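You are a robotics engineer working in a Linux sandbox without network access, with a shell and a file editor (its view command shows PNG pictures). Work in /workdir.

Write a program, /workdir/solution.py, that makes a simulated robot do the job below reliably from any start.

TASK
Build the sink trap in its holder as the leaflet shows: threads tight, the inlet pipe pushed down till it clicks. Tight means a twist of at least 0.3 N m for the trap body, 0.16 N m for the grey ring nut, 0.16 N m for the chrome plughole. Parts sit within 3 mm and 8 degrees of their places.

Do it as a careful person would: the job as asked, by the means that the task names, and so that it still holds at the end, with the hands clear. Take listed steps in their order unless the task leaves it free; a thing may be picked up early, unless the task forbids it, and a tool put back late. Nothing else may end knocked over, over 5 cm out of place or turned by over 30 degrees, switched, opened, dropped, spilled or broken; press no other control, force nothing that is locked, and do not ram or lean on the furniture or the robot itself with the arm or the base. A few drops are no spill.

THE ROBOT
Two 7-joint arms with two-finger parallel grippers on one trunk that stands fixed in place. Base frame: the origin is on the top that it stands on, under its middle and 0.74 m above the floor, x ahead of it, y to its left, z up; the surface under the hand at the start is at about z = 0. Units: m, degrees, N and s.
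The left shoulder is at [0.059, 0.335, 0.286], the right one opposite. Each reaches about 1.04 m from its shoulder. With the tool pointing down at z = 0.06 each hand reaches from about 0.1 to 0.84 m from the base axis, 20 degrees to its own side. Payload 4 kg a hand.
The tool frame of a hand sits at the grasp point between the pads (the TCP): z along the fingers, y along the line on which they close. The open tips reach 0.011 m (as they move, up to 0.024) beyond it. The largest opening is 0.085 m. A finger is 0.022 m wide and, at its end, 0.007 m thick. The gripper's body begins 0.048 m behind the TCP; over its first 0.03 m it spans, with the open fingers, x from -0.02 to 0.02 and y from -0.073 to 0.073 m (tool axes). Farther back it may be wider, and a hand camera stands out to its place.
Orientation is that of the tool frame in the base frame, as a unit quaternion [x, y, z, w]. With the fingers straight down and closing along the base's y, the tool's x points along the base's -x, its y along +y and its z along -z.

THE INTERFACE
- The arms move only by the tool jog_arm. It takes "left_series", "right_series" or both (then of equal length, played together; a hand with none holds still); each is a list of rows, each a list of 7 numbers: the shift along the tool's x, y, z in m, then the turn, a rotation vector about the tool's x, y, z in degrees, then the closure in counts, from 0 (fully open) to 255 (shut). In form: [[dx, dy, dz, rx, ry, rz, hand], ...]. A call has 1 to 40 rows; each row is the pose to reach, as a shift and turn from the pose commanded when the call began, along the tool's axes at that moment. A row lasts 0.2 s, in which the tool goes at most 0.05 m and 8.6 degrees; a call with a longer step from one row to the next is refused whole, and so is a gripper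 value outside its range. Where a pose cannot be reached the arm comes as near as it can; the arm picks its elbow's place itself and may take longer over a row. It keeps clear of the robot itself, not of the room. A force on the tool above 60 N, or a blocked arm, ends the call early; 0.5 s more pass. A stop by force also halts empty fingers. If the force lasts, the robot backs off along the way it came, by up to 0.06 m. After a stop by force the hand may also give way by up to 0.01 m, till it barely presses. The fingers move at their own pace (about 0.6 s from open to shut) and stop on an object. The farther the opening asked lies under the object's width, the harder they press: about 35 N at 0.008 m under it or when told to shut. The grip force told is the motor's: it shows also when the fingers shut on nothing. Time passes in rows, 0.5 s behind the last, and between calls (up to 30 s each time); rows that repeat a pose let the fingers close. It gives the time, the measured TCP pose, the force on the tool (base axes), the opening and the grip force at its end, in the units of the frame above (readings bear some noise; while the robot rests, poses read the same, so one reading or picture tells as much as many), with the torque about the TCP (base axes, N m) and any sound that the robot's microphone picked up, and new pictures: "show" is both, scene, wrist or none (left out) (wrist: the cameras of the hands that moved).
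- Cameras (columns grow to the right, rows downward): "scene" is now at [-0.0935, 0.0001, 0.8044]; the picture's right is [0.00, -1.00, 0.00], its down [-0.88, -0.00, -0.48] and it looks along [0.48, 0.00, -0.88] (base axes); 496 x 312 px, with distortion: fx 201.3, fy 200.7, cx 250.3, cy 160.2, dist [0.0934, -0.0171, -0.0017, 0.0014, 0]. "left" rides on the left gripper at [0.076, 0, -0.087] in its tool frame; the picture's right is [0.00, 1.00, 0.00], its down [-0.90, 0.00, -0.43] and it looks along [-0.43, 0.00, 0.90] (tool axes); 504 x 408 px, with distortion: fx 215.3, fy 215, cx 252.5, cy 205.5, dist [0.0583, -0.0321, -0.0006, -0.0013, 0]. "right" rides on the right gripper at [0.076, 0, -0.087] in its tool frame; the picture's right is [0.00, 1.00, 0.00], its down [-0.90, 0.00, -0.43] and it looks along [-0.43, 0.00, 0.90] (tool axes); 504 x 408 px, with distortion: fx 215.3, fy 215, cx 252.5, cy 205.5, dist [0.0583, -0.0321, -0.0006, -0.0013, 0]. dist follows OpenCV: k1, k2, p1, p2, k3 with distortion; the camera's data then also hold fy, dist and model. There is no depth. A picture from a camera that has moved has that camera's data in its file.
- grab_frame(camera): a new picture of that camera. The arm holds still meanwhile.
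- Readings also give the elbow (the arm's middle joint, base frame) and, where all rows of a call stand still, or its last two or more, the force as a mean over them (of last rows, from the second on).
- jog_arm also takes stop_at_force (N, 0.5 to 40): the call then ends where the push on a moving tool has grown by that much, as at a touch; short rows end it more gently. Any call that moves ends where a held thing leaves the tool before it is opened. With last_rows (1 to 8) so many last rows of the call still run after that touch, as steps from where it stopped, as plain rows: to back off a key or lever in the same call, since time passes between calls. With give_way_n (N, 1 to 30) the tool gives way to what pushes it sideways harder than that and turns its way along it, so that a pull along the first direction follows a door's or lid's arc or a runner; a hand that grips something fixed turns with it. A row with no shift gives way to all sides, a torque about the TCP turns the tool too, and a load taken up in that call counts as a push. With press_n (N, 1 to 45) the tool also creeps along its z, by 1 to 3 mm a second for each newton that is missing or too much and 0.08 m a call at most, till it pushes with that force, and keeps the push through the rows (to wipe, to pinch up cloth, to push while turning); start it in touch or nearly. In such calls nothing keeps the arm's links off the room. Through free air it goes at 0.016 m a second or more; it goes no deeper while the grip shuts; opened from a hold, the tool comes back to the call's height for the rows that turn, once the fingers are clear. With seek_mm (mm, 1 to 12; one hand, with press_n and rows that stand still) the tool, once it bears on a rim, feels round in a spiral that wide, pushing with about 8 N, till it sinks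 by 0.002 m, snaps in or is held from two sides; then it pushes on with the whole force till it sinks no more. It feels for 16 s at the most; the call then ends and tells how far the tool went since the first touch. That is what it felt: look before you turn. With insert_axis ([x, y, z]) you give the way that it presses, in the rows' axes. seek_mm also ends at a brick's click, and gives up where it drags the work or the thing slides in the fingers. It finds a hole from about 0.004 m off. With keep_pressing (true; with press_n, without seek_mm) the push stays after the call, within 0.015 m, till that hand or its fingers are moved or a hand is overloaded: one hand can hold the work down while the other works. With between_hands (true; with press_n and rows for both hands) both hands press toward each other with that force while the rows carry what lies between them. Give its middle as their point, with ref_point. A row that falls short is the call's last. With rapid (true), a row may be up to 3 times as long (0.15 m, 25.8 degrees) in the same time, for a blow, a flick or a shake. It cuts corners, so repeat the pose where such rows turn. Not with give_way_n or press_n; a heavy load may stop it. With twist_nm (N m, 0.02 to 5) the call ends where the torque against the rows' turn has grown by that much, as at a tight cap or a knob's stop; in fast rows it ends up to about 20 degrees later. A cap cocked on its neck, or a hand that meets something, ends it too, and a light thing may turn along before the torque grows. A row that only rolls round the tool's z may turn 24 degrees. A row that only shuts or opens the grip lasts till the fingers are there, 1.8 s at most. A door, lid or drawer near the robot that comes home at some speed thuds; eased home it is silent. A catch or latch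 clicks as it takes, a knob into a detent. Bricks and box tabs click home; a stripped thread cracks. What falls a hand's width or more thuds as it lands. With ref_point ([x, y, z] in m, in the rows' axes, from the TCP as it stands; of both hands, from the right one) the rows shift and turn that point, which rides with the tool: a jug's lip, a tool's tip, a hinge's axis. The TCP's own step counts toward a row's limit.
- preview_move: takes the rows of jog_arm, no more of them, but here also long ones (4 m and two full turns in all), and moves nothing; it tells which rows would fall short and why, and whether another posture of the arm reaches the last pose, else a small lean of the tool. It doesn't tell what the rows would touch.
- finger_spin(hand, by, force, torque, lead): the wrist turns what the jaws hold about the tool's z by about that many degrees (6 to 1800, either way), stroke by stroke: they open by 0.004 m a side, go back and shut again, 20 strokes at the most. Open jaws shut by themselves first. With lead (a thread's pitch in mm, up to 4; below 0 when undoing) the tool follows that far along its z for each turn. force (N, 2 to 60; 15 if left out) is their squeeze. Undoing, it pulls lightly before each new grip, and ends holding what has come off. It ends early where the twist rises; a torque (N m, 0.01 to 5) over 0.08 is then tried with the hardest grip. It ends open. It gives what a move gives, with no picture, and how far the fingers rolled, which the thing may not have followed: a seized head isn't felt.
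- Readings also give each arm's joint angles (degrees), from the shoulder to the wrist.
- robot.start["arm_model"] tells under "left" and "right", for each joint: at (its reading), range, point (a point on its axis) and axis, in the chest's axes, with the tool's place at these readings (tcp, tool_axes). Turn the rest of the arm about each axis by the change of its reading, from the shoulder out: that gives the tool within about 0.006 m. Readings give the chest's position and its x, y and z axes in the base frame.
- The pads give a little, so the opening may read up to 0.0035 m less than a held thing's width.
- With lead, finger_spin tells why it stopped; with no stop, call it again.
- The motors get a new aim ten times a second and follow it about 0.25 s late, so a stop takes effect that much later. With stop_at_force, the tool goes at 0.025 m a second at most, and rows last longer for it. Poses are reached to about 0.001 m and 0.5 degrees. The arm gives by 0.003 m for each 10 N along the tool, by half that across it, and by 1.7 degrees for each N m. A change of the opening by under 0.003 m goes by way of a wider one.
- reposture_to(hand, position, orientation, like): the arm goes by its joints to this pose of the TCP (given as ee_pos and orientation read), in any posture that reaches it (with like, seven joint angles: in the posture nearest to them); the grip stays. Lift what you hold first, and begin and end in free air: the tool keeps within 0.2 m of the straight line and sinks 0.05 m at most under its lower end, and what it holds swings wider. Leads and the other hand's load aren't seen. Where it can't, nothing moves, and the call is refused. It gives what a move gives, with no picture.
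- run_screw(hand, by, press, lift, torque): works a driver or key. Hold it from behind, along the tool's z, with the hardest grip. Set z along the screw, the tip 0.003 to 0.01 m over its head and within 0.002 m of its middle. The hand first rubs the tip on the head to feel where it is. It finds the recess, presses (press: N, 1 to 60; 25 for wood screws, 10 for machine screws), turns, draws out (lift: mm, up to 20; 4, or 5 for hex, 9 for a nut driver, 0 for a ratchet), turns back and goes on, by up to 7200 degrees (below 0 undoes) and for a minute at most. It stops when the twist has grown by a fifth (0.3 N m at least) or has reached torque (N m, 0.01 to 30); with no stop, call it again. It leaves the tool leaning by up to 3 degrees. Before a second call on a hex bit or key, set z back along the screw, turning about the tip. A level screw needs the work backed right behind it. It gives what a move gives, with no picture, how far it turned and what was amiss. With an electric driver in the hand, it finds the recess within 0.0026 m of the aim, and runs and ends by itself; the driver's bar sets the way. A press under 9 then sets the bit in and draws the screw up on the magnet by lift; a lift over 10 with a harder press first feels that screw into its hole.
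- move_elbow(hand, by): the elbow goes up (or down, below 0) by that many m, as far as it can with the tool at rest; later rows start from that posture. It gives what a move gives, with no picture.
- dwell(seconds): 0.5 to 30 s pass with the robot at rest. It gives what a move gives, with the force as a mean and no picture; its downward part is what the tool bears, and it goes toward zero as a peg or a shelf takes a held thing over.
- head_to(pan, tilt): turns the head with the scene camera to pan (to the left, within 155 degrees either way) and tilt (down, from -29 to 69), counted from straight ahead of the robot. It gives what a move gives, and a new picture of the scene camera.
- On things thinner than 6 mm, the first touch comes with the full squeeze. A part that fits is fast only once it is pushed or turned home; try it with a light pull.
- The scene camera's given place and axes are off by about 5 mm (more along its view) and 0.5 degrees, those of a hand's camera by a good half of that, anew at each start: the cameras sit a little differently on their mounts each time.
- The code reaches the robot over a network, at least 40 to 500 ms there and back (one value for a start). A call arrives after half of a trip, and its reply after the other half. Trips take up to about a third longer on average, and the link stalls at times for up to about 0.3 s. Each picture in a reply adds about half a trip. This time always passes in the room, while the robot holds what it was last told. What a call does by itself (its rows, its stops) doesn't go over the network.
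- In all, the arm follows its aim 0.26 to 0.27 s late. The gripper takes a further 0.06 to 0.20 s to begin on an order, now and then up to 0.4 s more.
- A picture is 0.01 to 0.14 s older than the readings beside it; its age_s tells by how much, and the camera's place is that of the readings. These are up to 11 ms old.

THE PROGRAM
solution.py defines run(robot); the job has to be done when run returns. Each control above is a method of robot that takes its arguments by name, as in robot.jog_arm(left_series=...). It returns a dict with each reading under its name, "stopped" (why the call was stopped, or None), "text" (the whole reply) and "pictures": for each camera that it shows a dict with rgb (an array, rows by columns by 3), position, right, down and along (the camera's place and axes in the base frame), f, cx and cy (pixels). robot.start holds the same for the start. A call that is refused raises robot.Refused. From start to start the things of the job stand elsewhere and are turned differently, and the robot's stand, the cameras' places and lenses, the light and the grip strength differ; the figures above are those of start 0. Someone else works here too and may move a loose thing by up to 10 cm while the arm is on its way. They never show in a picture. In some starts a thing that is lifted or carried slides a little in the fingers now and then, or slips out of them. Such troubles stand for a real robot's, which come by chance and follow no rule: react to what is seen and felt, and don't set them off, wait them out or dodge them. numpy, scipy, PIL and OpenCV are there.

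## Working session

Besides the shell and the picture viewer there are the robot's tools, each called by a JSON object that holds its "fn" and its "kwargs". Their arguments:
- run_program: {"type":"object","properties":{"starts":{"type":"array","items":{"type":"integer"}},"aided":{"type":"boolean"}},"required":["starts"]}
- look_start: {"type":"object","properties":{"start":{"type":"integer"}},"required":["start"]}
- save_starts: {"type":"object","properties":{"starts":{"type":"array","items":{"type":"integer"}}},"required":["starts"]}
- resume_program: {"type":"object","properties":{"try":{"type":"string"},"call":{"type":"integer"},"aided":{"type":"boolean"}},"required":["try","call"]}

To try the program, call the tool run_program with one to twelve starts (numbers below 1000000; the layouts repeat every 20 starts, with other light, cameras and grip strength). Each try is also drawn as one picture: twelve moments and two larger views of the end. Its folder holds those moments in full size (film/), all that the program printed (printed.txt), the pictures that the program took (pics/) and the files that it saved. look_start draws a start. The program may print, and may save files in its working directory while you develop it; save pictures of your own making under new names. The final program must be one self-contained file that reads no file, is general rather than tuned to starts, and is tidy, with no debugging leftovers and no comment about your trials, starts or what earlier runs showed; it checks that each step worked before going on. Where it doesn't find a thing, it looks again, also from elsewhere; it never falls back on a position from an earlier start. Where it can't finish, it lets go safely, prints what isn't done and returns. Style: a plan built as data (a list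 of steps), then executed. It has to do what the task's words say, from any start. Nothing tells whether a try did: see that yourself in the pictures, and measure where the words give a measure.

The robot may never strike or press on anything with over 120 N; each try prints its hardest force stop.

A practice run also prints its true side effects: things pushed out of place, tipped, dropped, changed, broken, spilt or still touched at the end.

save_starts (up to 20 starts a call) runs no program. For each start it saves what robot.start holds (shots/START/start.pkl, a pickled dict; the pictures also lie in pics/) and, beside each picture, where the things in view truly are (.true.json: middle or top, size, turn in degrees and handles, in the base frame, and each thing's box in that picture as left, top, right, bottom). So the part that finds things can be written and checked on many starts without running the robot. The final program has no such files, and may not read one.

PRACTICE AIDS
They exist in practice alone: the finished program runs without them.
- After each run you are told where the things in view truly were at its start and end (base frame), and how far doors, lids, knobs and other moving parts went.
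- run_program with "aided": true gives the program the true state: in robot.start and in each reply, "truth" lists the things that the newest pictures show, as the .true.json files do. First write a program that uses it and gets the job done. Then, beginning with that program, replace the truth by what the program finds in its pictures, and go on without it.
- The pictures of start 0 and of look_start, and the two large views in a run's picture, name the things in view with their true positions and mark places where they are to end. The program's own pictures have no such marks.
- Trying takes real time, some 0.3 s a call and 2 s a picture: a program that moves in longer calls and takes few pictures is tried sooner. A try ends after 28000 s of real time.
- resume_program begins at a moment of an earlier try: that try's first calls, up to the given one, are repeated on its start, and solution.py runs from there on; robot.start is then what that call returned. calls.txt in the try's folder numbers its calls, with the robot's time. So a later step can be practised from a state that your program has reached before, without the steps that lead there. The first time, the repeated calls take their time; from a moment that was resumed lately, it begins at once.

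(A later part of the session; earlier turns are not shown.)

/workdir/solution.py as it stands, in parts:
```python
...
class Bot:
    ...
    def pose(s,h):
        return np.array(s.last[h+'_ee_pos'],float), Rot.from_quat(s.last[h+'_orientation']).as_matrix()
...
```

{"fn": "run_program", "kwargs": {"starts": [0]}}

```text
start 0: the program ran to its end; ended at 69 s after 50 calls; force stops 0; side effects: none; picture: runs/020_start0/film.png
truly, at the start (base frame, m): trap bottom middle [0.401, 0.115, 0.026], turned -4.0 degrees; black sealing ring middle [0.26, 0.038, 0.012], turned -116.0 degrees; red seal middle [0.243, 0.147, 0.006], turned -42.0 degrees; blue stopper middle [0.349, -0.192, 0.014], turned 151.0 degrees; trap body middle [0.488, 0.224, 0.036], turned -7.0 degrees; grey ring nut middle [0.272, -0.132, 0.009], turned -175.0 degrees; inlet pipe middle [0.179, -0.251, 0.036], turned 103.0 degrees; chrome plughole middle [0.268, -0.226, 0.014], turned -169.0 degrees; trap leaflet middle [0.593, -0.127, 0.133], turned -93.0 degrees; red scrap tray middle [0.298, 0.36, 0.009], turned -90.0 degrees; seal rest middle [0.26, 0.038, 0.005], turned -116.0 degrees; cross handle middle [0.368, 0.54, 0.142], turned -90.0 degrees; brass tap head middle [0.368, 0.54, 0.111], turned -90.0 degrees; tap leaflet middle [0.631, 0.52, 0.133], turned -90.0 degrees
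truly, at the end (base frame, m): trap bottom middle [0.401, 0.115, 0.026], turned -4.0 degrees; black sealing ring middle [0.26, 0.038, 0.012], turned -116.0 degrees; red seal middle [0.243, 0.147, 0.006], turned -42.0 degrees; blue stopper middle [0.349, -0.192, 0.014], turned 151.0 degrees; trap body middle [0.488, 0.224, 0.036], turned -7.0 degrees; grey ring nut middle [0.272, -0.132, 0.009], turned -175.0 degrees; inlet pipe middle [0.179, -0.251, 0.036], turned 103.0 degrees; chrome plughole middle [0.268, -0.226, 0.014], turned -169.0 degrees; seal rest middle [0.26, 0.038, 0.005], turned -116.0 degrees; trap leaflet middle [0.593, -0.127, 0.133], turned -93.0 degrees; red scrap tray middle [0.298, 0.36, 0.009], turned -90.0 degrees; cross handle middle [0.368, 0.54, 0.142], turned -90.0 degrees; brass tap head middle [0.368, 0.54, 0.111], turned -90.0 degrees; tap leaflet middle [0.631, 0.52, 0.133], turned -90.0 degrees
start [ 0.1 -0.4 -0.6] [0.08 0.08] -90.16
zero [ 0.2 -0.2 -0.7] [0. 0.] -90.16
zero [ 0.2 -0.2 -0.7] [0. 0.] -90.16
zero [ 0.2 -0.2 -0.7] [0. 0.] -90.16
zero [ 0.2 -0.2 -0.7] [0. 0.] -90.16
zero [ 0.2 -0.2 -0.7] [0. 0.] -90.16
down [  0.3   0.1 -20.5] [-0.16  0.  ] -90.16
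up   [ 0.2 -0.1 -0.1] [0.   0.16] -90.16
down [  0.3  -0.1 -20. ] [-0.16  0.  ] -90.16
up   [-0.1 -0.1  0.5] [0.   0.16] -90.16
down [ -0.6  -0.5 -19.4] [0. 0.] -90.16
up   [-0.7  0.3  0.6] [0.08 0.08] -90.16
down [ -0.1   0.1 -20.1] [-0.16  0.  ] -90.16
up   [-0.2 -0.4  0.8] [0.08 0.08] -90.16
down [  0.2  -0.2 -19.2] [-0.16  0.  ] -90.16
up   [-0.2 -0.4  0.3] [0.08 0.08] -90.16
down [ -0.3  -0.6 -20.2] [-0.16  0.  ] -90.16
up   [-0.3 -0.1 -0.6] [0.08 0.08] -90.16
down2 [-0.3 -0.1 -2.4] [0. 0.] -90.16
down2 [-0.6 -0.1 -4.4] [0. 0.] -90.16
down2 [-0.6 -0.2 -6.3] [0. 0.] -90.16
down2 [-0.4  0.  -7.6] [0. 0.] -90.16
down2 [-0.4 -0.2 -9.9] [0. 0.] -90.16
down2 [ -0.4   0.  -12.3] [0. 0.] -90.16
x.3 [ -0.4   0.  -12.1] [0. 0.] -90.16
x.3 [ -0.4   0.  -12.1] [0. 0.] -90.16
x.3 [ -0.3   1.1 -12.2] [0. 0.] -90.16
x.3 [ -0.4   1.  -12.3] [0. 0.] -90.16
x.3 [ -0.4   1.  -12.2] [0. 0.] -90.16
x.3 [ -0.4   2.  -11.8] [0. 0.] -90.16
guard [ -0.1   1.3 -22.1] [-0.16  0.  ] -90.16
guard [  0.4   1.5 -31.3] [0. 0.] -90.16
guard [ -0.6   1.  -41.9] [0. 0.] -90.16
guard [ -0.3   1.5 -51.6] [0. 0.] -90.16
up+rest [ -0.2   1.5 -41.9] [0. 0.] -90.16
up+rest [ -0.3   1.4 -32.1] [0. 0.] -90.16
up+rest [ -0.1   1.5 -21.6] [0. 0.] -90.16
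up+rest [ -0.6   1.4 -12.1] [0. 0.] -90.16
roll [ -0.2   1.1 -11.8] [0.23 0.01] -174.27
back [  0.1   2.  -11.7] [0.16 0.  ] -89.92
roll [  0.5   2.  -11.5] [-0.23 -0.01] -174.16
back [  0.2   1.5 -11.2] [0.16 0.16] -89.84
roll [  0.2   1.5 -11.7] [-0.02  0.34] -174.16
back [  0.3   2.  -11.4] [0.24 0.08] -90.0
grip [  0.3   2.  -11.3] [0.08 0.08] -90.16
grip [  0.4   1.9 -11.5] [0.08 0.08] -90.16
grip [  0.4   1.9 -11.5] [0.08 0.08] -90.16
grip [  0.4   1.9 -11.6] [0.08 0.08] -90.16
grip [  0.5   1.9 -11.6] [0.08 0.08] -90.16
grip [  0.5   1.9 -11.6] [0.08 0.08] -90.16
```

```bash
cd /workdir && mkdir -p src
cat > src/00_head.py <<'E'
import math

import cv2
import numpy as np
from scipy.spatial.transform import Rotation

UP = np.array([0.0, 0.0, 1.0])


class Trouble(Exception):
    """A step cannot be completed."""


def wrap(angle, period=360.0):
    return (angle + period / 2) % period - period / 2


def heading(angle):
    return np.array([math.cos(math.radians(angle)), math.sin(math.radians(angle)), 0.0])


def bearing(vector):
    return math.degrees(math.atan2(vector[1], vector[0]))


def turn_matrix(rotation_vector):
    return cv2.Rodrigues(np.asarray(rotation_vector, float))[0]


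def yaw_matrix(angle):
    return turn_matrix(UP * math.radians(angle))


def at_height(point, z):
    return np.array([point[0], point[1], z])
E
cat > src/20_motion.py <<'E'


# ---------------------------------------------------------------- arms

FULL_GAP = 0.085
WRIST_LENGTH = 0.309
CAMERA_PLACE = np.array([0.076, 0.0, -0.087])


def tool_axes(yaw, pitch=0.0):
    """Fingers down and turned by yaw; pitch leans their tips away from the camera."""
    return yaw_matrix(yaw) @ turn_matrix([0, -math.radians(pitch), 0]) @ np.diag([-1.0, 1.0, -1.0])


def yaw_and_pitch(axes):
    yaw = bearing(axes[:, 1]) - 90
    return yaw, math.degrees(math.atan2(axes[:, 2] @ heading(yaw), -axes[2, 2]))


def tip_length(gap):
    """How far the finger tips reach beyond the TCP at this opening."""
    return 0.0572 * math.sqrt(1 - ((gap / 2 - 0.0056) / 0.0572) ** 2) - 0.0327


class Link:
    """The connection to the robot, with its newest readings."""

    def __init__(self, robot):
        self.robot = robot
        self.reading = robot.start
        self.sounds = []

    def call(self, control, **arguments):
        self.reading = getattr(self.robot, control)(**arguments)
        if self.reading.get("heard"):
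            self.sounds.append(str(self.reading["heard"]))
        return self.reading

    def heard(self, *words):
        return any(word in sound for sound in self.sounds for word in words)


class Arm:
    def __init__(self, link, name):
        self.link, self.name = link, name
        self.side = 1 if name == "left" else -1
        self.shoulder = np.array([0.059, 0.335 * self.side, 0.286])
        self.aim, self.aim_axes = self.position, self.axes
        self.opening = FULL_GAP
        self.mount = np.zeros(6)

    def read(self, what):
        return np.array(self.link.reading[f"{self.name}_{what}"], float)

    @property
    def position(self):
        return self.read("ee_pos")

    @property
    def axes(self):
        return Rotation.from_quat(self.read("orientation")).as_matrix()

    @property
    def yaw(self):
        return yaw_and_pitch(self.aim_axes)[0]

    @property
    def gap(self):
        return float(self.read("finger_gap"))

    def wrist(self, position, yaw, pitch=0.0):
        return position - WRIST_LENGTH * tool_axes(yaw, pitch)[:, 2]

    def stretch(self, position, yaw, pitch=0.0):
        """Distance from shoulder to wrist at this pose."""
        return np.linalg.norm(self.wrist(position, yaw, pitch) - self.shoulder)

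    def roll(self, position, yaw, pitch=0.0):
        """The last joint's angle at this pose with the elbow up; positive is anticlockwise."""
        return wrap(yaw + 180 - bearing(self.wrist(position, yaw, pitch) - self.shoulder))

    def yaw_for_roll(self, position, roll):
        return wrap(roll - 180 + bearing(position - self.shoulder))

    def jog(self, rows, **options):
        """Plays rows of shift and turn and keeps track of the commanded pose."""
        closure = float(np.clip(255 * (1 - self.opening / FULL_GAP), 0, 255))
        series = [[float(value) for value in row] + [closure] for row in rows]
        stopped = self.link.call("jog_arm", **{f"{self.name}_series": series}, **options)["stopped"]
        self.aim = self.aim + self.aim_axes @ series[-1][:3]
        self.aim_axes = self.aim_axes @ turn_matrix(np.radians(series[-1][3:6]))
        shift = self.position - self.aim
        turn = Rotation.from_matrix(self.axes @ self.aim_axes.T).as_rotvec()
        lost = stopped or "press_n" in options or np.linalg.norm(shift) > 0.002 or np.linalg.norm(turn) > 0.02
        trust = 1.0 if lost else 0.3
        self.aim = self.aim + trust * shift
        self.aim_axes = turn_matrix(trust * turn) @ self.aim_axes
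        return stopped

    def path(self, position, yaw, pitch, step):
        """Poses along the straight way to a pose, turning the way that the last joint allows."""
        yaw0, pitch0 = yaw_and_pitch(self.aim_axes)
        swing = wrap(bearing(self.wrist(position, yaw, pitch) - self.shoulder)
                     - bearing(self.wrist(self.aim, yaw0, pitch0) - self.shoulder))
        allowed = self.roll(position, yaw, pitch) + self.side * self.read("joint angles")[6] + swing
        turn = allowed + wrap(yaw - yaw0 - allowed)
        count = max(1, math.ceil(max(np.linalg.norm(position - self.aim) / step,
                                     math.hypot(turn, pitch - pitch0) / 7.5)))
        shares = np.linspace(0, 1, count + 1)[1:]
        return [(self.aim + share * (position - self.aim),
                 tool_axes(yaw0 + share * turn, pitch0 + share * (pitch - pitch0))) for share in shares]

    def rows_for(self, poses):
        return [np.r_[self.aim_axes.T @ (position - self.aim),
                      Rotation.from_matrix(self.aim_axes.T @ axes).as_rotvec(degrees=True)]
                for position, axes in poses]

    def move(self, position, yaw=None, pitch=None, opening=None, step=0.035, **options):
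        """Moves straight to a pose; gives the reason if it was stopped on the way."""
        yaw0, pitch0 = yaw_and_pitch(self.aim_axes)
        if opening is not None:
            self.opening = opening
        poses = self.path(np.array(position, float), yaw0 if yaw is None else yaw,
                          pitch0 if pitch is None else pitch, step)
        for first in range(0, len(poses), 22):
            stopped = self.jog(self.rows_for(poses[first:first + 22]), **options)
            if stopped:
                return stopped
        return None

    def set_fingers(self, opening, rows=2):
        self.opening = opening
        self.jog(np.zeros((rows, 6)))

    def straighten(self, position, yaw):
        """Goes to a pose by the joints, into the posture with the elbow up."""
        swing = -self.side * bearing(position - self.shoulder)
        posture = [swing, 0, 0, 90, 0, 90, -self.side * self.roll(position, yaw)]
        self.link.call("reposture_to", hand=self.name, position=[float(value) for value in position],
                       orientation=[float(value) for value in Rotation.from_matrix(tool_axes(yaw)).as_quat()],
                       like=[float(angle) for angle in posture])
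        self.aim, self.aim_axes = self.position, self.axes
E
cat > dev/rec.py <<'E'


import pickle
REC=[]
def rec(link,cam,tag):
    r=link.call('grab_frame',camera=cam)
    pic=dict(r['pictures'][cam]); pic['rgb']=cv2.imencode('.png',pic['rgb'])[1]
    REC.append({'tag':tag,'cam':cam,'pic':pic,'truth':r.get('truth'),'read':{k:v for k,v in r.items() if k not in('pictures','truth')}})
def dump(): pickle.dump(REC,open('rec.pkl','wb'))
E
cat > dev/s1.py <<'E'
def run(robot):
    link=Link(robot); arms=[Arm(link,'left'),Arm(link,'right')]
    def say(tag,a): print(tag,a.name,link.reading['time'],a.position,round(a.yaw),a.read('joint angles').round(),link.reading['stopped'])
    for a in arms:
        a.move(at_height(a.position,0.38)); say('up',a)
        park=np.array([0.25,0.62*a.side,0.38])
        a.straighten(park,90*a.side); say('park',a)
    link.call('head_to',pan=0,tilt=62); rec(link,'scene','scene')
    for a in arms:
        for x,y,yaw in ((0.32,0.33,90),(0.40,0.12,90),(0.20,0.10,90)):
            a.move([x,y*a.side,0.32],yaw*a.side); say('sv',a); rec(link,a.name,'survey')
        r=robot.preview_move(**{a.name+'_series':[[float(v) for v in row]+[0] for row in a.rows_for(a.path(np.array([0.1,0.25*a.side,0.03]),90*a.side,0,0.1))]})
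        print({k:v for k,v in r.items()})
        a.move([0.25,0.62*a.side,0.38],90*a.side); say('park',a)
    dump()
E
cat src/00_head.py src/20_motion.py dev/rec.py dev/s1.py > solution.py
```

```text
(no output)
```

{"fn": "run_program", "kwargs": {"starts": [25,31], "aided": true}}

```text
start 25: the program crashed; ended at 24 s after 6 calls; force stops 0; side effects: none; picture: runs/021_start25/film.png
truly, at the start (base frame, m): trap bottom middle [0.231, -0.194, 0.026], turned 131.0 degrees; black sealing ring middle [0.333, 0.064, 0.012], turned -57.0 degrees; red seal middle [0.18, -0.027, 0.006], turned -55.0 degrees; blue stopper middle [0.388, -0.328, 0.014], turned 23.0 degrees; trap body middle [0.455, 0.193, 0.036], turned -77.0 degrees; grey ring nut middle [0.472, -0.053, 0.009], turned 127.0 degrees; inlet pipe middle [0.383, -0.212, 0.036], turned -19.0 degrees; chrome plughole middle [0.349, -0.456, 0.014], turned -111.0 degrees; seal rest middle [0.333, 0.064, 0.005], turned -57.0 degrees; trap leaflet middle [0.632, -0.14, 0.133], turned -91.0 degrees; red scrap tray middle [0.298, 0.26, 0.009], turned -90.0 degrees; pale dowel middle [0.258, -0.668, 0.049], turned -90.0 degrees; cross handle middle [0.368, 0.44, 0.142], turned -90.0 degrees; brass tap head middle [0.368, 0.44, 0.111], turned -90.0 degrees; pale dowel middle [0.208, -0.668, 0.049], turned -90.0 degrees; dark peg middle [0.258, -0.718, 0.065], turned -90.0 degrees
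truly, at the end (base frame, m): trap bottom middle [0.231, -0.194, 0.026], turned 131.0 degrees; black sealing ring middle [0.333, 0.064, 0.012], turned -57.0 degrees; red seal middle [0.18, -0.027, 0.006], turned -55.0 degrees; blue stopper middle [0.388, -0.328, 0.014], turned 23.0 degrees; trap body middle [0.455, 0.193, 0.036], turned -77.0 degrees; grey ring nut middle [0.472, -0.053, 0.009], turned 127.0 degrees; inlet pipe middle [0.383, -0.212, 0.036], turned -19.0 degrees; chrome plughole middle [0.349, -0.456, 0.014], turned -111.0 degrees; cross handle middle [0.368, 0.44, 0.142], turned -90.0 degrees; dark peg middle [0.258, -0.718, 0.065], turned -90.0 degrees; pale dowel middle [0.258, -0.668, 0.049], turned -90.0 degrees; pale dowel middle [0.208, -0.668, 0.049], turned -90.0 degrees; pale dowel middle [0.158, -0.668, 0.049], turned -90.0 degrees; pale dowel middle [0.208, -0.718, 0.049], turned -90.0 degrees; brass tap head middle [0.368, 0.44, 0.111], turned -90.0 degrees; pale dowel middle [0.158, -0.718, 0.049], turned -90.0 degrees
up left 1.4 [0.4534 0.0665 0.3799] 0 [ 20.  24. -24.  65.  10.  93. 139.] None
park left 5.7 [0.2495 0.6201 0.3802] 90 [-53.   4.   4.  89.  -0.  87. 148.] None
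up right 7.0 [ 0.4617 -0.4006  0.3809] 0 [  41.   26.   83.   80.  -26.   96. -142.] None
park right 22.2 [ 0.2505 -0.6196  0.3795] -90 [-56.   4.   0.  88.   0.  87. 147.] None
Traceback (most recent call last):
  File "solution.py", line 197, in run
    a.move([x,y*a.side,0.32],yaw*a.side); say('sv',a); rec(link,a.name,'survey')
    ~~~~~~^^^^^^^^^^^^^^^^^^^^^^^^^^^^^^
  File "solution.py", line 158, in move
    poses = self.path(np.array(position, float), yaw0 if yaw is None else yaw,
  File "solution.py", line 140, in path
    allowed = self.roll(position, yaw, pitch) + self.side * self.read("joint angles")[6] + swing
                                                            ~~~~~~~~~^^^^^^^^^^^^^^^^
  File "solution.py", line 88, in read
    return np.array(self.link.reading[f"{self.name}_{what}"], float)
                    ~~~~~~~~~~~~~~~~~^^^^^^^^^^^^^^^^^^^^^^^
KeyError: 'left_joint angles'

start 31: the program crashed; ended at 24 s after 6 calls; force stops 0; side effects: none; picture: runs/021_start31/film.png
truly, at the start (base frame, m): trap bottom middle [0.368, 0.266, 0.026], turned 152.0 degrees; black sealing ring middle [0.338, 0.149, 0.012], turned -77.0 degrees; red seal middle [0.144, -0.042, 0.006], turned 89.0 degrees; blue stopper middle [0.146, 0.064, 0.014], turned 173.0 degrees; trap body middle [0.243, 0.251, 0.036], turned -109.0 degrees; grey ring nut middle [0.419, -0.13, 0.009], turned 140.0 degrees; inlet pipe middle [0.29, -0.108, 0.036], turned 146.0 degrees; chrome plughole middle [0.313, -0.225, 0.014], turned 171.0 degrees; tap leaflet middle [0.581, 0.57, 0.133], turned -90.0 degrees; cross handle middle [0.318, 0.59, 0.142], turned -90.0 degrees; trap leaflet middle [0.582, 0.02, 0.133], turned -90.0 degrees; brass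 tap head middle [0.318, 0.59, 0.111], turned -90.0 degrees; red scrap tray middle [0.248, 0.41, 0.009], turned -90.0 degrees; seal rest middle [0.338, 0.149, 0.005], turned -77.0 degrees
truly, at the end (base frame, m): trap bottom middle [0.368, 0.266, 0.026], turned 152.0 degrees; black sealing ring middle [0.338, 0.149, 0.012], turned -77.0 degrees; red seal middle [0.144, -0.042, 0.006], turned 89.0 degrees; blue stopper middle [0.146, 0.064, 0.014], turned 173.0 degrees; trap body middle [0.243, 0.251, 0.036], turned -109.0 degrees; grey ring nut middle [0.419, -0.13, 0.009], turned 140.0 degrees; inlet pipe middle [0.29, -0.108, 0.036], turned 146.0 degrees; chrome plughole middle [0.313, -0.225, 0.014], turned 171.0 degrees; cross handle middle [0.318, 0.59, 0.142], turned -90.0 degrees; brass tap head middle [0.318, 0.59, 0.111], turned -90.0 degrees; dark peg middle [0.208, -0.568, 0.065], turned -90.0 degrees; pale dowel middle [0.158, -0.568, 0.049], turned -90.0 degrees; pale dowel middle [0.208, -0.518, 0.049], turned -90.0 degrees; pale dowel middle [0.158, -0.518, 0.049], turned -90.0 degrees; pale dowel middle [0.108, -0.568, 0.049], turned -90.0 degrees; rack foot middle [0.26, -0.635, 0.02], turned -90.0 degrees
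up left 1.4 [0.4829 0.4013 0.3799] 0 [  19.   18.   42.   76.  -12.   91. -159.] None
park left 17.6 [0.2504 0.6195 0.38  ] -270 [-54.   4.   4.  88.  -0.  87. 147.] None
up right 18.6 [ 0.4522 -0.0826  0.3801] 0 [ 18.  22. -23.  67.   8.  92. 141.] None
park right 22.8 [ 0.2493 -0.6204  0.3802] -90 [-56.   4.   1.  88.  -0.  87. 147.] None
Traceback (most recent call last):
  File "solution.py", line 197, in run
    a.move([x,y*a.side,0.32],yaw*a.side); say('sv',a); rec(link,a.name,'survey')
    ~~~~~~^^^^^^^^^^^^^^^^^^^^^^^^^^^^^^
  File "solution.py", line 158, in move
    poses = self.path(np.array(position, float), yaw0 if yaw is None else yaw,
  File "solution.py", line 140, in path
    allowed = self.roll(position, yaw, pitch) + self.side * self.read("joint angles")[6] + swing
                                                            ~~~~~~~~~^^^^^^^^^^^^^^^^
  File "solution.py", line 88, in read
    return np.array(self.link.reading[f"{self.name}_{what}"], float)
                    ~~~~~~~~~~~~~~~~~^^^^^^^^^^^^^^^^^^^^^^^
KeyError: 'left_joint angles'
```

```bash
cd /workdir && python - <<'E'
s=open('src/20_motion.py').read()
s=s.replace('''        self.reading = robot.start
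''','''        self.reading = dict(robot.start)
''').replace('''        self.reading = getattr(self.robot, control)(**arguments)
        if self.reading.get("heard"):
            self.sounds.append(str(self.reading["heard"]))
        return self.reading
''','''        reply = getattr(self.robot, control)(**arguments)
        self.reading.update(reply)
        if reply.get("heard"):
            self.sounds.append(str(reply["heard"]))
        return reply
''')
open('src/20_motion.py','w').write(s)
s=open('dev/s1.py').read()
s=s.replace("a.straighten(park,90*a.side)","a.straighten(park,150*a.side)").replace("0.38],90*a.side)","0.38],150*a.side)").replace("pic=dict","pic=dict")
s=s.replace("    dump()","    print(link.call('grab_frame',camera='left').keys()); dump()")
open('dev/s1.py','w').write(s)
E
cat src/00_head.py src/20_motion.py dev/rec.py dev/s1.py > solution.py
```

```text
(no output)
```

{"fn": "run_program", "kwargs": {"starts": [28], "aided": true}}

```text
start 28: the program ran to its end; ended at 35 s after 23 calls; force stops 0; side effects: none; picture: runs/022_start28/film.png
truly, at the start (base frame, m): trap bottom middle [0.278, -0.146, 0.026], turned -98.0 degrees; black sealing ring middle [0.215, 0.176, 0.012], turned -100.0 degrees; red seal middle [0.213, 0.291, 0.006], turned 153.0 degrees; blue stopper middle [0.158, -0.293, 0.014], turned 62.0 degrees; trap body middle [0.324, 0.171, 0.036], turned 50.0 degrees; grey ring nut middle [0.083, 0.111, 0.009], turned -7.0 degrees; inlet pipe middle [0.384, -0.11, 0.036], turned -9.0 degrees; chrome plughole middle [0.0, -0.102, 0.014], turned 12.0 degrees; trap leaflet middle [0.532, 0.02, 0.133], turned -90.0 degrees; seal rest middle [0.215, 0.176, 0.005], turned -100.0 degrees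; red scrap tray middle [0.198, 0.41, 0.009], turned -90.0 degrees; cross handle middle [0.268, 0.59, 0.142], turned -90.0 degrees; tap leaflet middle [0.531, 0.57, 0.133], turned -90.0 degrees
truly, at the end (base frame, m): trap bottom middle [0.278, -0.146, 0.026], turned -98.0 degrees; black sealing ring middle [0.215, 0.176, 0.012], turned -100.0 degrees; red seal middle [0.213, 0.291, 0.006], turned 153.0 degrees; blue stopper middle [0.158, -0.293, 0.014], turned 62.0 degrees; trap body middle [0.324, 0.171, 0.036], turned 50.0 degrees; grey ring nut middle [0.083, 0.111, 0.009], turned -7.0 degrees; inlet pipe middle [0.384, -0.11, 0.036], turned -9.0 degrees; chrome plughole middle [0.0, -0.102, 0.014], turned 12.0 degrees; cross handle middle [0.268, 0.59, 0.142], turned -90.0 degrees; brass tap head middle [0.268, 0.59, 0.111], turned -90.0 degrees; dark peg middle [0.158, -0.568, 0.065], turned -90.0 degrees; pale dowel middle [0.158, -0.518, 0.049], turned -90.0 degrees; pale dowel middle [0.108, -0.568, 0.049], turned -90.0 degrees; rack foot middle [0.21, -0.635, 0.02], turned -90.0 degrees; pale dowel middle [0.108, -0.518, 0.049], turned -90.0 degrees; pale dowel middle [0.058, -0.568, 0.049], turned -90.0 degrees
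 does with the tool turned by [-30.0, 0.0, 0.0] degrees about the base axes)', 'right hand would fall short': 'row 3, 4 (row 3: joint 4 at its end (1 is at the shoulder); short by 0.055 m and 0.0 degrees; no clear posture reaches the last pose from here; it does with the tool turned by [-30.0, 0.0, 0.0] degrees about the base axes)', 'truth': [{'name': 'trap bottom', 'centre': [0.278, -0.146, 0.026], 'size': [0.058, 0.058, 0.052], 'yaw': -98.0, 'tilt': 0, 'foot_top_z': [0.0, 0.052]}, {'name': 'black sealing ring', 'centre': [0.215, 0.176, 0.012], 'size': [0.06, 0.06, 0.004], 'yaw': -100.0, 'tilt': 0, 'foot_top_z': [0.01, 0.014]}, {'name': 'red seal', 'centre': [0.213, 0.291, 0.006], 'size': [0.04, 0.04, 0.011], 'yaw': 153.0, 'tilt': 0, 'foot_top_z': [0.0, 0.011]}, {'name': 'blue stopper', 'centre': [0.158, -0.293, 0.014], 'size': [0.042, 0.042, 0.028], 'yaw': 62.0, 'tilt': 0, 'foot_top_z': [0.0, 0.028]}, {'name': 'trap body', 'centre': [0.324, 0.171, 0.036], 'size': [0.088, 0.06, 0.072], 'yaw': 50.0, 'tilt': 0, 'foot_top_z': [0.0, 0.072]}, {'name': 'grey ring nut', 'centre': [0.083, 0.111, 0.009], 'size': [0.057, 0.057, 0.018], 'yaw': -7.0, 'tilt': 0, 'foot_top_z': [0.0, 0.018]}, {'name': 'inlet pipe', 'centre': [0.384, -0.11, 0.036], 'size': [0.049, 0.049, 0.072], 'yaw': -9.0, 'tilt': 0, 'foot_top_z': [0.0, 0.072]}, {'name': 'chrome plughole', 'centre': [0.0, -0.102, 0.014], 'size': [0.059, 0.059, 0.027], 'yaw': 12.0, 'tilt': 0, 'foot_top_z': [0.0, 0.027]}, {'name': 'cross handle', 'centre': [0.268, 0.59, 0.142], 'size': [0.056, 0.056, 0.019], 'yaw': -90.0, 'tilt': 0, 'foot_top_z': [0.132, 0.151]}, {'name': 'brass tap head', 'centre': [0.268, 0.59, 0.111], 'size': [0.038, 0.038, 0.062], 'yaw': -90.0, 'tilt': 0, 'foot_top_z': [0.08, 0.142]}, {'name': 'tap leaflet', 'centre':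 [0.531, 0.57, 0.133], 'size': [0.42, 0.193, 0.265], 'yaw': -90.0, 'tilt': 0, 'foot_top_z': [0.0, 0.265]}, {'name': 'trap leaflet', 'centre': [0.532, 0.02, 0.133], 'size': [0.42, 0.193, 0.265], 'yaw': -90.0, 'tilt': 0, 'foot_top_z': [0.0, 0.265]}, {'name': 'seal rest', 'centre': [0.215, 0.176, 0.005], 'size': [0.024, 0.076, 0.01], 'yaw': -100.0, 'tilt': 0, 'foot_top_z': [0.0, 0.01]}, {'name': 'red scrap tray', 'centre': [0.198, 0.41, 0.009], 'size': [0.1, 0.08, 0.018], 'yaw': -90.0, 'tilt': 0, 'foot_top_z': [0.0, 0.018]}], 'pictures': {}}
park right 35.3 [ 0.2486 -0.6181  0.3805] -150 [-28.   4.  32.  90.  -2.  87.  90.] None
dict_keys(['stopped', 'text', 'taken', 'truth', 'pictures'])
```

```bash
cd /workdir && cut -c1-900 runs/022_start28/printed.txt; cat > dev/data.py <<'E'
import pickle,glob,cv2,numpy as np
def load(run):
    d=glob.glob(f'/workdir/runs/{run:03d}_*')[0]
    R=pickle.load(open(d+'/rec.pkl','rb'))
    for r in R:
        r['pic']['rgb']=cv2.imdecode(r['pic']['rgb'],1)
        r['T']={t['name']:t for t in r['truth'] or []}
    return R
def grid(ims,n):
    ims=list(ims); h=max(i.shape[0] for i in ims); w=max(i.shape[1] for i in ims)
    ims=[np.pad(i,((0,h-i.shape[0]),(0,w-i.shape[1]),(0,0))) for i in ims]
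    while len(ims)%n: ims.append(np.zeros_like(ims[0]))
    return np.vstack([np.hstack(ims[i:i+n]) for i in range(0,len(ims),n)])
E
python - <<'E'
import sys; sys.path.insert(0,'/workdir/dev')
from data import *
R=load(22)
cv2.imwrite('/tmp/a.png',grid([r['pic']['rgb'][:,:,::-1] for r in R],4))
E
```

```text
up left 1.2 [0.412  0.2024 0.3774] 0 [-30.  20. -71.  83.  19.  90. 141.] None
park left 5.3 [0.2494 0.6201 0.3805] -210 [-60.   4.  -3.  88.   0.  87.  87.] None
up right 6.5 [ 0.4456 -0.1142  0.3809] 0 [  8.  21. -33.  71.  11.  91. 141.] None
park right 10.0 [ 0.2495 -0.6204  0.38  ] -150 [-48.   4.  10.  89.  -1.  87.  88.] None
sv left 13.9 [0.3212 0.3296 0.3212] 90 [-32.  -6. -28. 109.  -3.  77.  95.] None
sv left 16.9 [0.4011 0.1208 0.3193] -270 [ -4.  18. -48.  88.  13.  79.  45.] None
sv left 19.7 [0.2011 0.0992 0.319 ] -270 [ -2.  -6. -53. 108.  -6.  76.  41.] None
{'stopped': None, 'text': 'left hand would fall short: row 3, 4 (row 3: joint 4 at its end (1 is at the shoulder); short by 0.052 m and 0.0 degrees; no clear posture reaches the last pose from here; it does with the tool turned by [21.0, 21.0, 0.0] degrees about the base axes)', 'left hand would fall short': 'row 3, 4 (row 3: joint 4 at its end (1 is at the shoulder); short by 0.052 m and 0.0 degrees; no clear posture reaches the last pose from here; it does with the tool turned by [21.0, 21.0, 0.0] degrees about the base axes)', 'truth': [{'name': 'trap bottom', 'centre': [0.278, -0.146, 0.026], 'size': [0.058, 0.058, 0.052], 'yaw': -98.0, 'tilt': 0, 'foot_top_z': [0.0, 0.052]}, {'name': 'black sealing ring', 'centre': [0.215, 0.176, 0.012], 'size': [0.06, 0.06, 0.004], 'yaw': -100.0, 'tilt': 0, 'foot_top_z': [0.01, 0.014]}, {'name': 'red seal', 'centre': [0.213, 0.291, 0.006], 'size': 
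park left 23.8 [0.2501 0.6194 0.3813] -210 [-31.   4.  28.  89.  -2.  88.  90.] None
sv right 26.4 [ 0.319  -0.33    0.3216] -90 [-26.  -6. -23. 109.  -2.  77.  94.] None
sv right 28.7 [ 0.4013 -0.1186  0.3189] -90 [  1.  17. -41.  88.  11.  79.  47.] None
sv right 30.6 [ 0.2005 -0.1015  0.3171] -90 [  5.  -6. -47. 108.  -4.  76.  39.] None
{'stopped': None, 'text': 'right hand would fall short: row 3, 4 (row 3: joint 4 at its end (1 is at the shoulder); short by 0.055 m and 0.0 degrees; no clear posture reaches the last pose from here; it does with the tool turned by [-30.0, 0.0, 0.0] degrees about the base axes)', 'right hand would fall short': 'row 3, 4 (row 3: joint 4 at its end (1 is at the shoulder); short by 0.055 m and 0.0 degrees; no clear posture reaches the last pose from here; it does with the tool turned by [-30.0, 0.0, 0.0] degrees about the base axes)', 'truth': [{'name': 'trap bottom', 'centre': [0.278, -0.146, 0.026], 'size': [0.058, 0.058, 0.052], 'yaw': -98.0, 'tilt': 0, 'foot_top_z': [0.0, 0.052]}, {'name': 'black sealing ring', 'centre': [0.215, 0.176, 0.012], 'size': [0.06, 0.06, 0.004], 'yaw': -100.0, 'tilt': 0, 'foot_top_z': [0.01, 0.014]}, {'name': 'red seal', 'centre': [0.213, 0.291, 0.006], 'size'
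park right 35.3 [ 0.2486 -0.6181  0.3805] -150 [-28.   4.  32.  90.  -2.  87.  90.] None
dict_keys(['stopped', 'text', 'taken', 'truth', 'pictures'])
```

View /tmp/a.png

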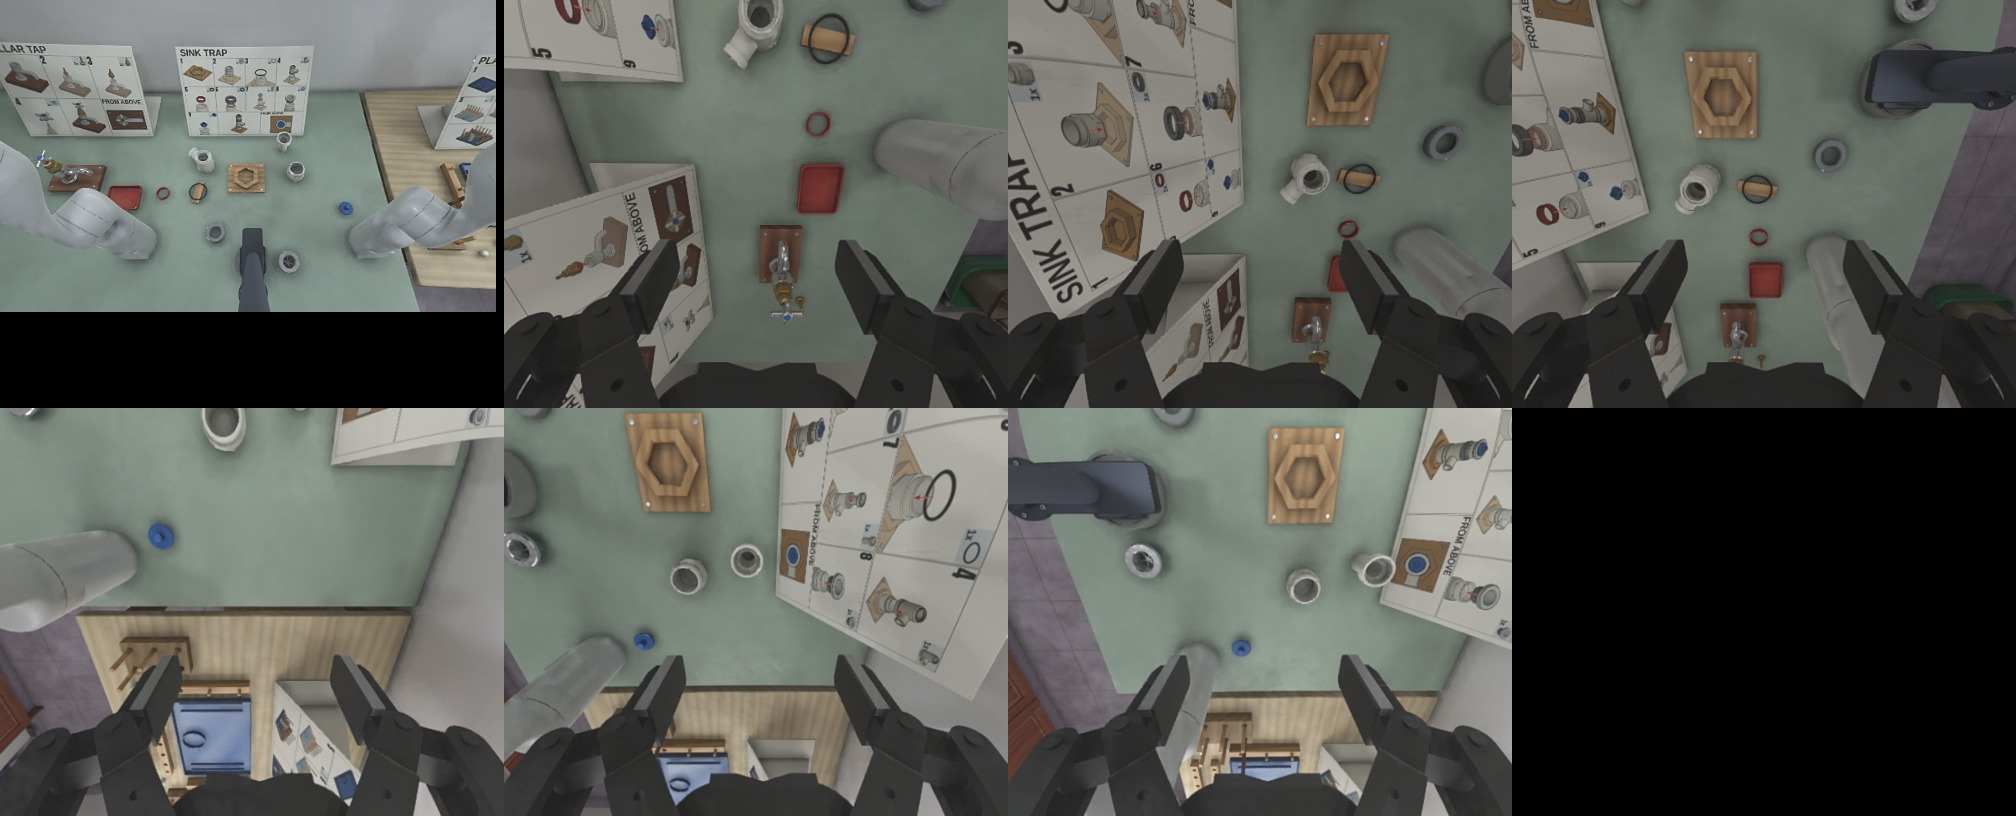

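```bash
cd /workdir && cat > dev/s2.py <<'E'
def rough_holder(pic):
    res=0.004
    X,Y=np.meshgrid(np.arange(0.1,0.5,res),np.arange(-0.3,0.3,res),indexing='ij')
    P=np.stack([X.ravel(),Y.ravel(),np.full(X.size,0.01)],1)-pic['position']
    x=P@pic['right']/(P@pic['along']); y=P@pic['down']/(P@pic['along'])
    k1,k2=pic['dist'][:2]; r2=x*x+y*y; g=1+k1*r2+k2*r2*r2
    im=cv2.remap(pic['rgb'],(pic['f']*x*g+pic['cx']).reshape(X.shape).astype(np.float32),(pic['fy']*y*g+pic['cy']).reshape(X.shape).astype(np.float32),cv2.INTER_LINEAR)
    l=np.log(im+4.0); b=l[...,0]-l[...,2]; b-=np.median(b); rg=l[...,0]-l[...,1]; rg-=np.median(rg)
    w=((b>0.3)&(rg<0.7*b+0.05)).astype(np.float32)
    s=cv2.blur(w,(27,27)); i=np.argmax(s)
    return np.array([X.ravel()[i],Y.ravel()[i],0])
def run(robot):
    link=Link(robot); arms=[Arm(link,'left'),Arm(link,'right')]
    for a in arms:
        a.move(at_height(a.position,0.38))
        a.straighten(np.array([0.25,0.62*a.side,0.38]),150*a.side)
    r=link.call('head_to',pan=0,tilt=62); rec(link,'scene','scene'); H=rough_holder(r['pictures']['scene']); print(H)
    def look(a,p,yaw,tag,pitch=0):
        st=a.move(p,yaw,pitch); a.set_fingers(FULL_GAP,1); rec(link,a.name,tag); REC[-1]['read']={k:v for k,v in link.reading.items() if k not in('pictures','truth')}
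        if st or np.linalg.norm(a.position-p)>0.003: print(tag,a.name,st,a.position,p,a.read('joint angles'))
    for a in arms:
        for x,y,yaw in ((0.32,0.33,90),(0.40,0.12,90),(0.20,0.10,90)):
            look(a,np.array([x,y*a.side,0.32]),yaw*a.side,'survey')
        for roll,z,back in ((-100,0.20,0.05),(-100,0.12,0.02),(0,0.12,0.02),(0,0.20,0.0),(100,0.20,0.05),(100,0.12,0.02)):
            yaw=a.yaw_for_roll(H,roll)
            look(a,at_height(H+back*heading(yaw),z),yaw,'holder')
        a.move(at_height(a.position,0.3),a.yaw_for_roll(a.position,-60*a.side))
        a.move([0.25,0.62*a.side,0.38],150*a.side)
    dump()
E
cat src/00_head.py src/20_motion.py dev/rec.py dev/s2.py > solution.py
```

```text
(no output)
```

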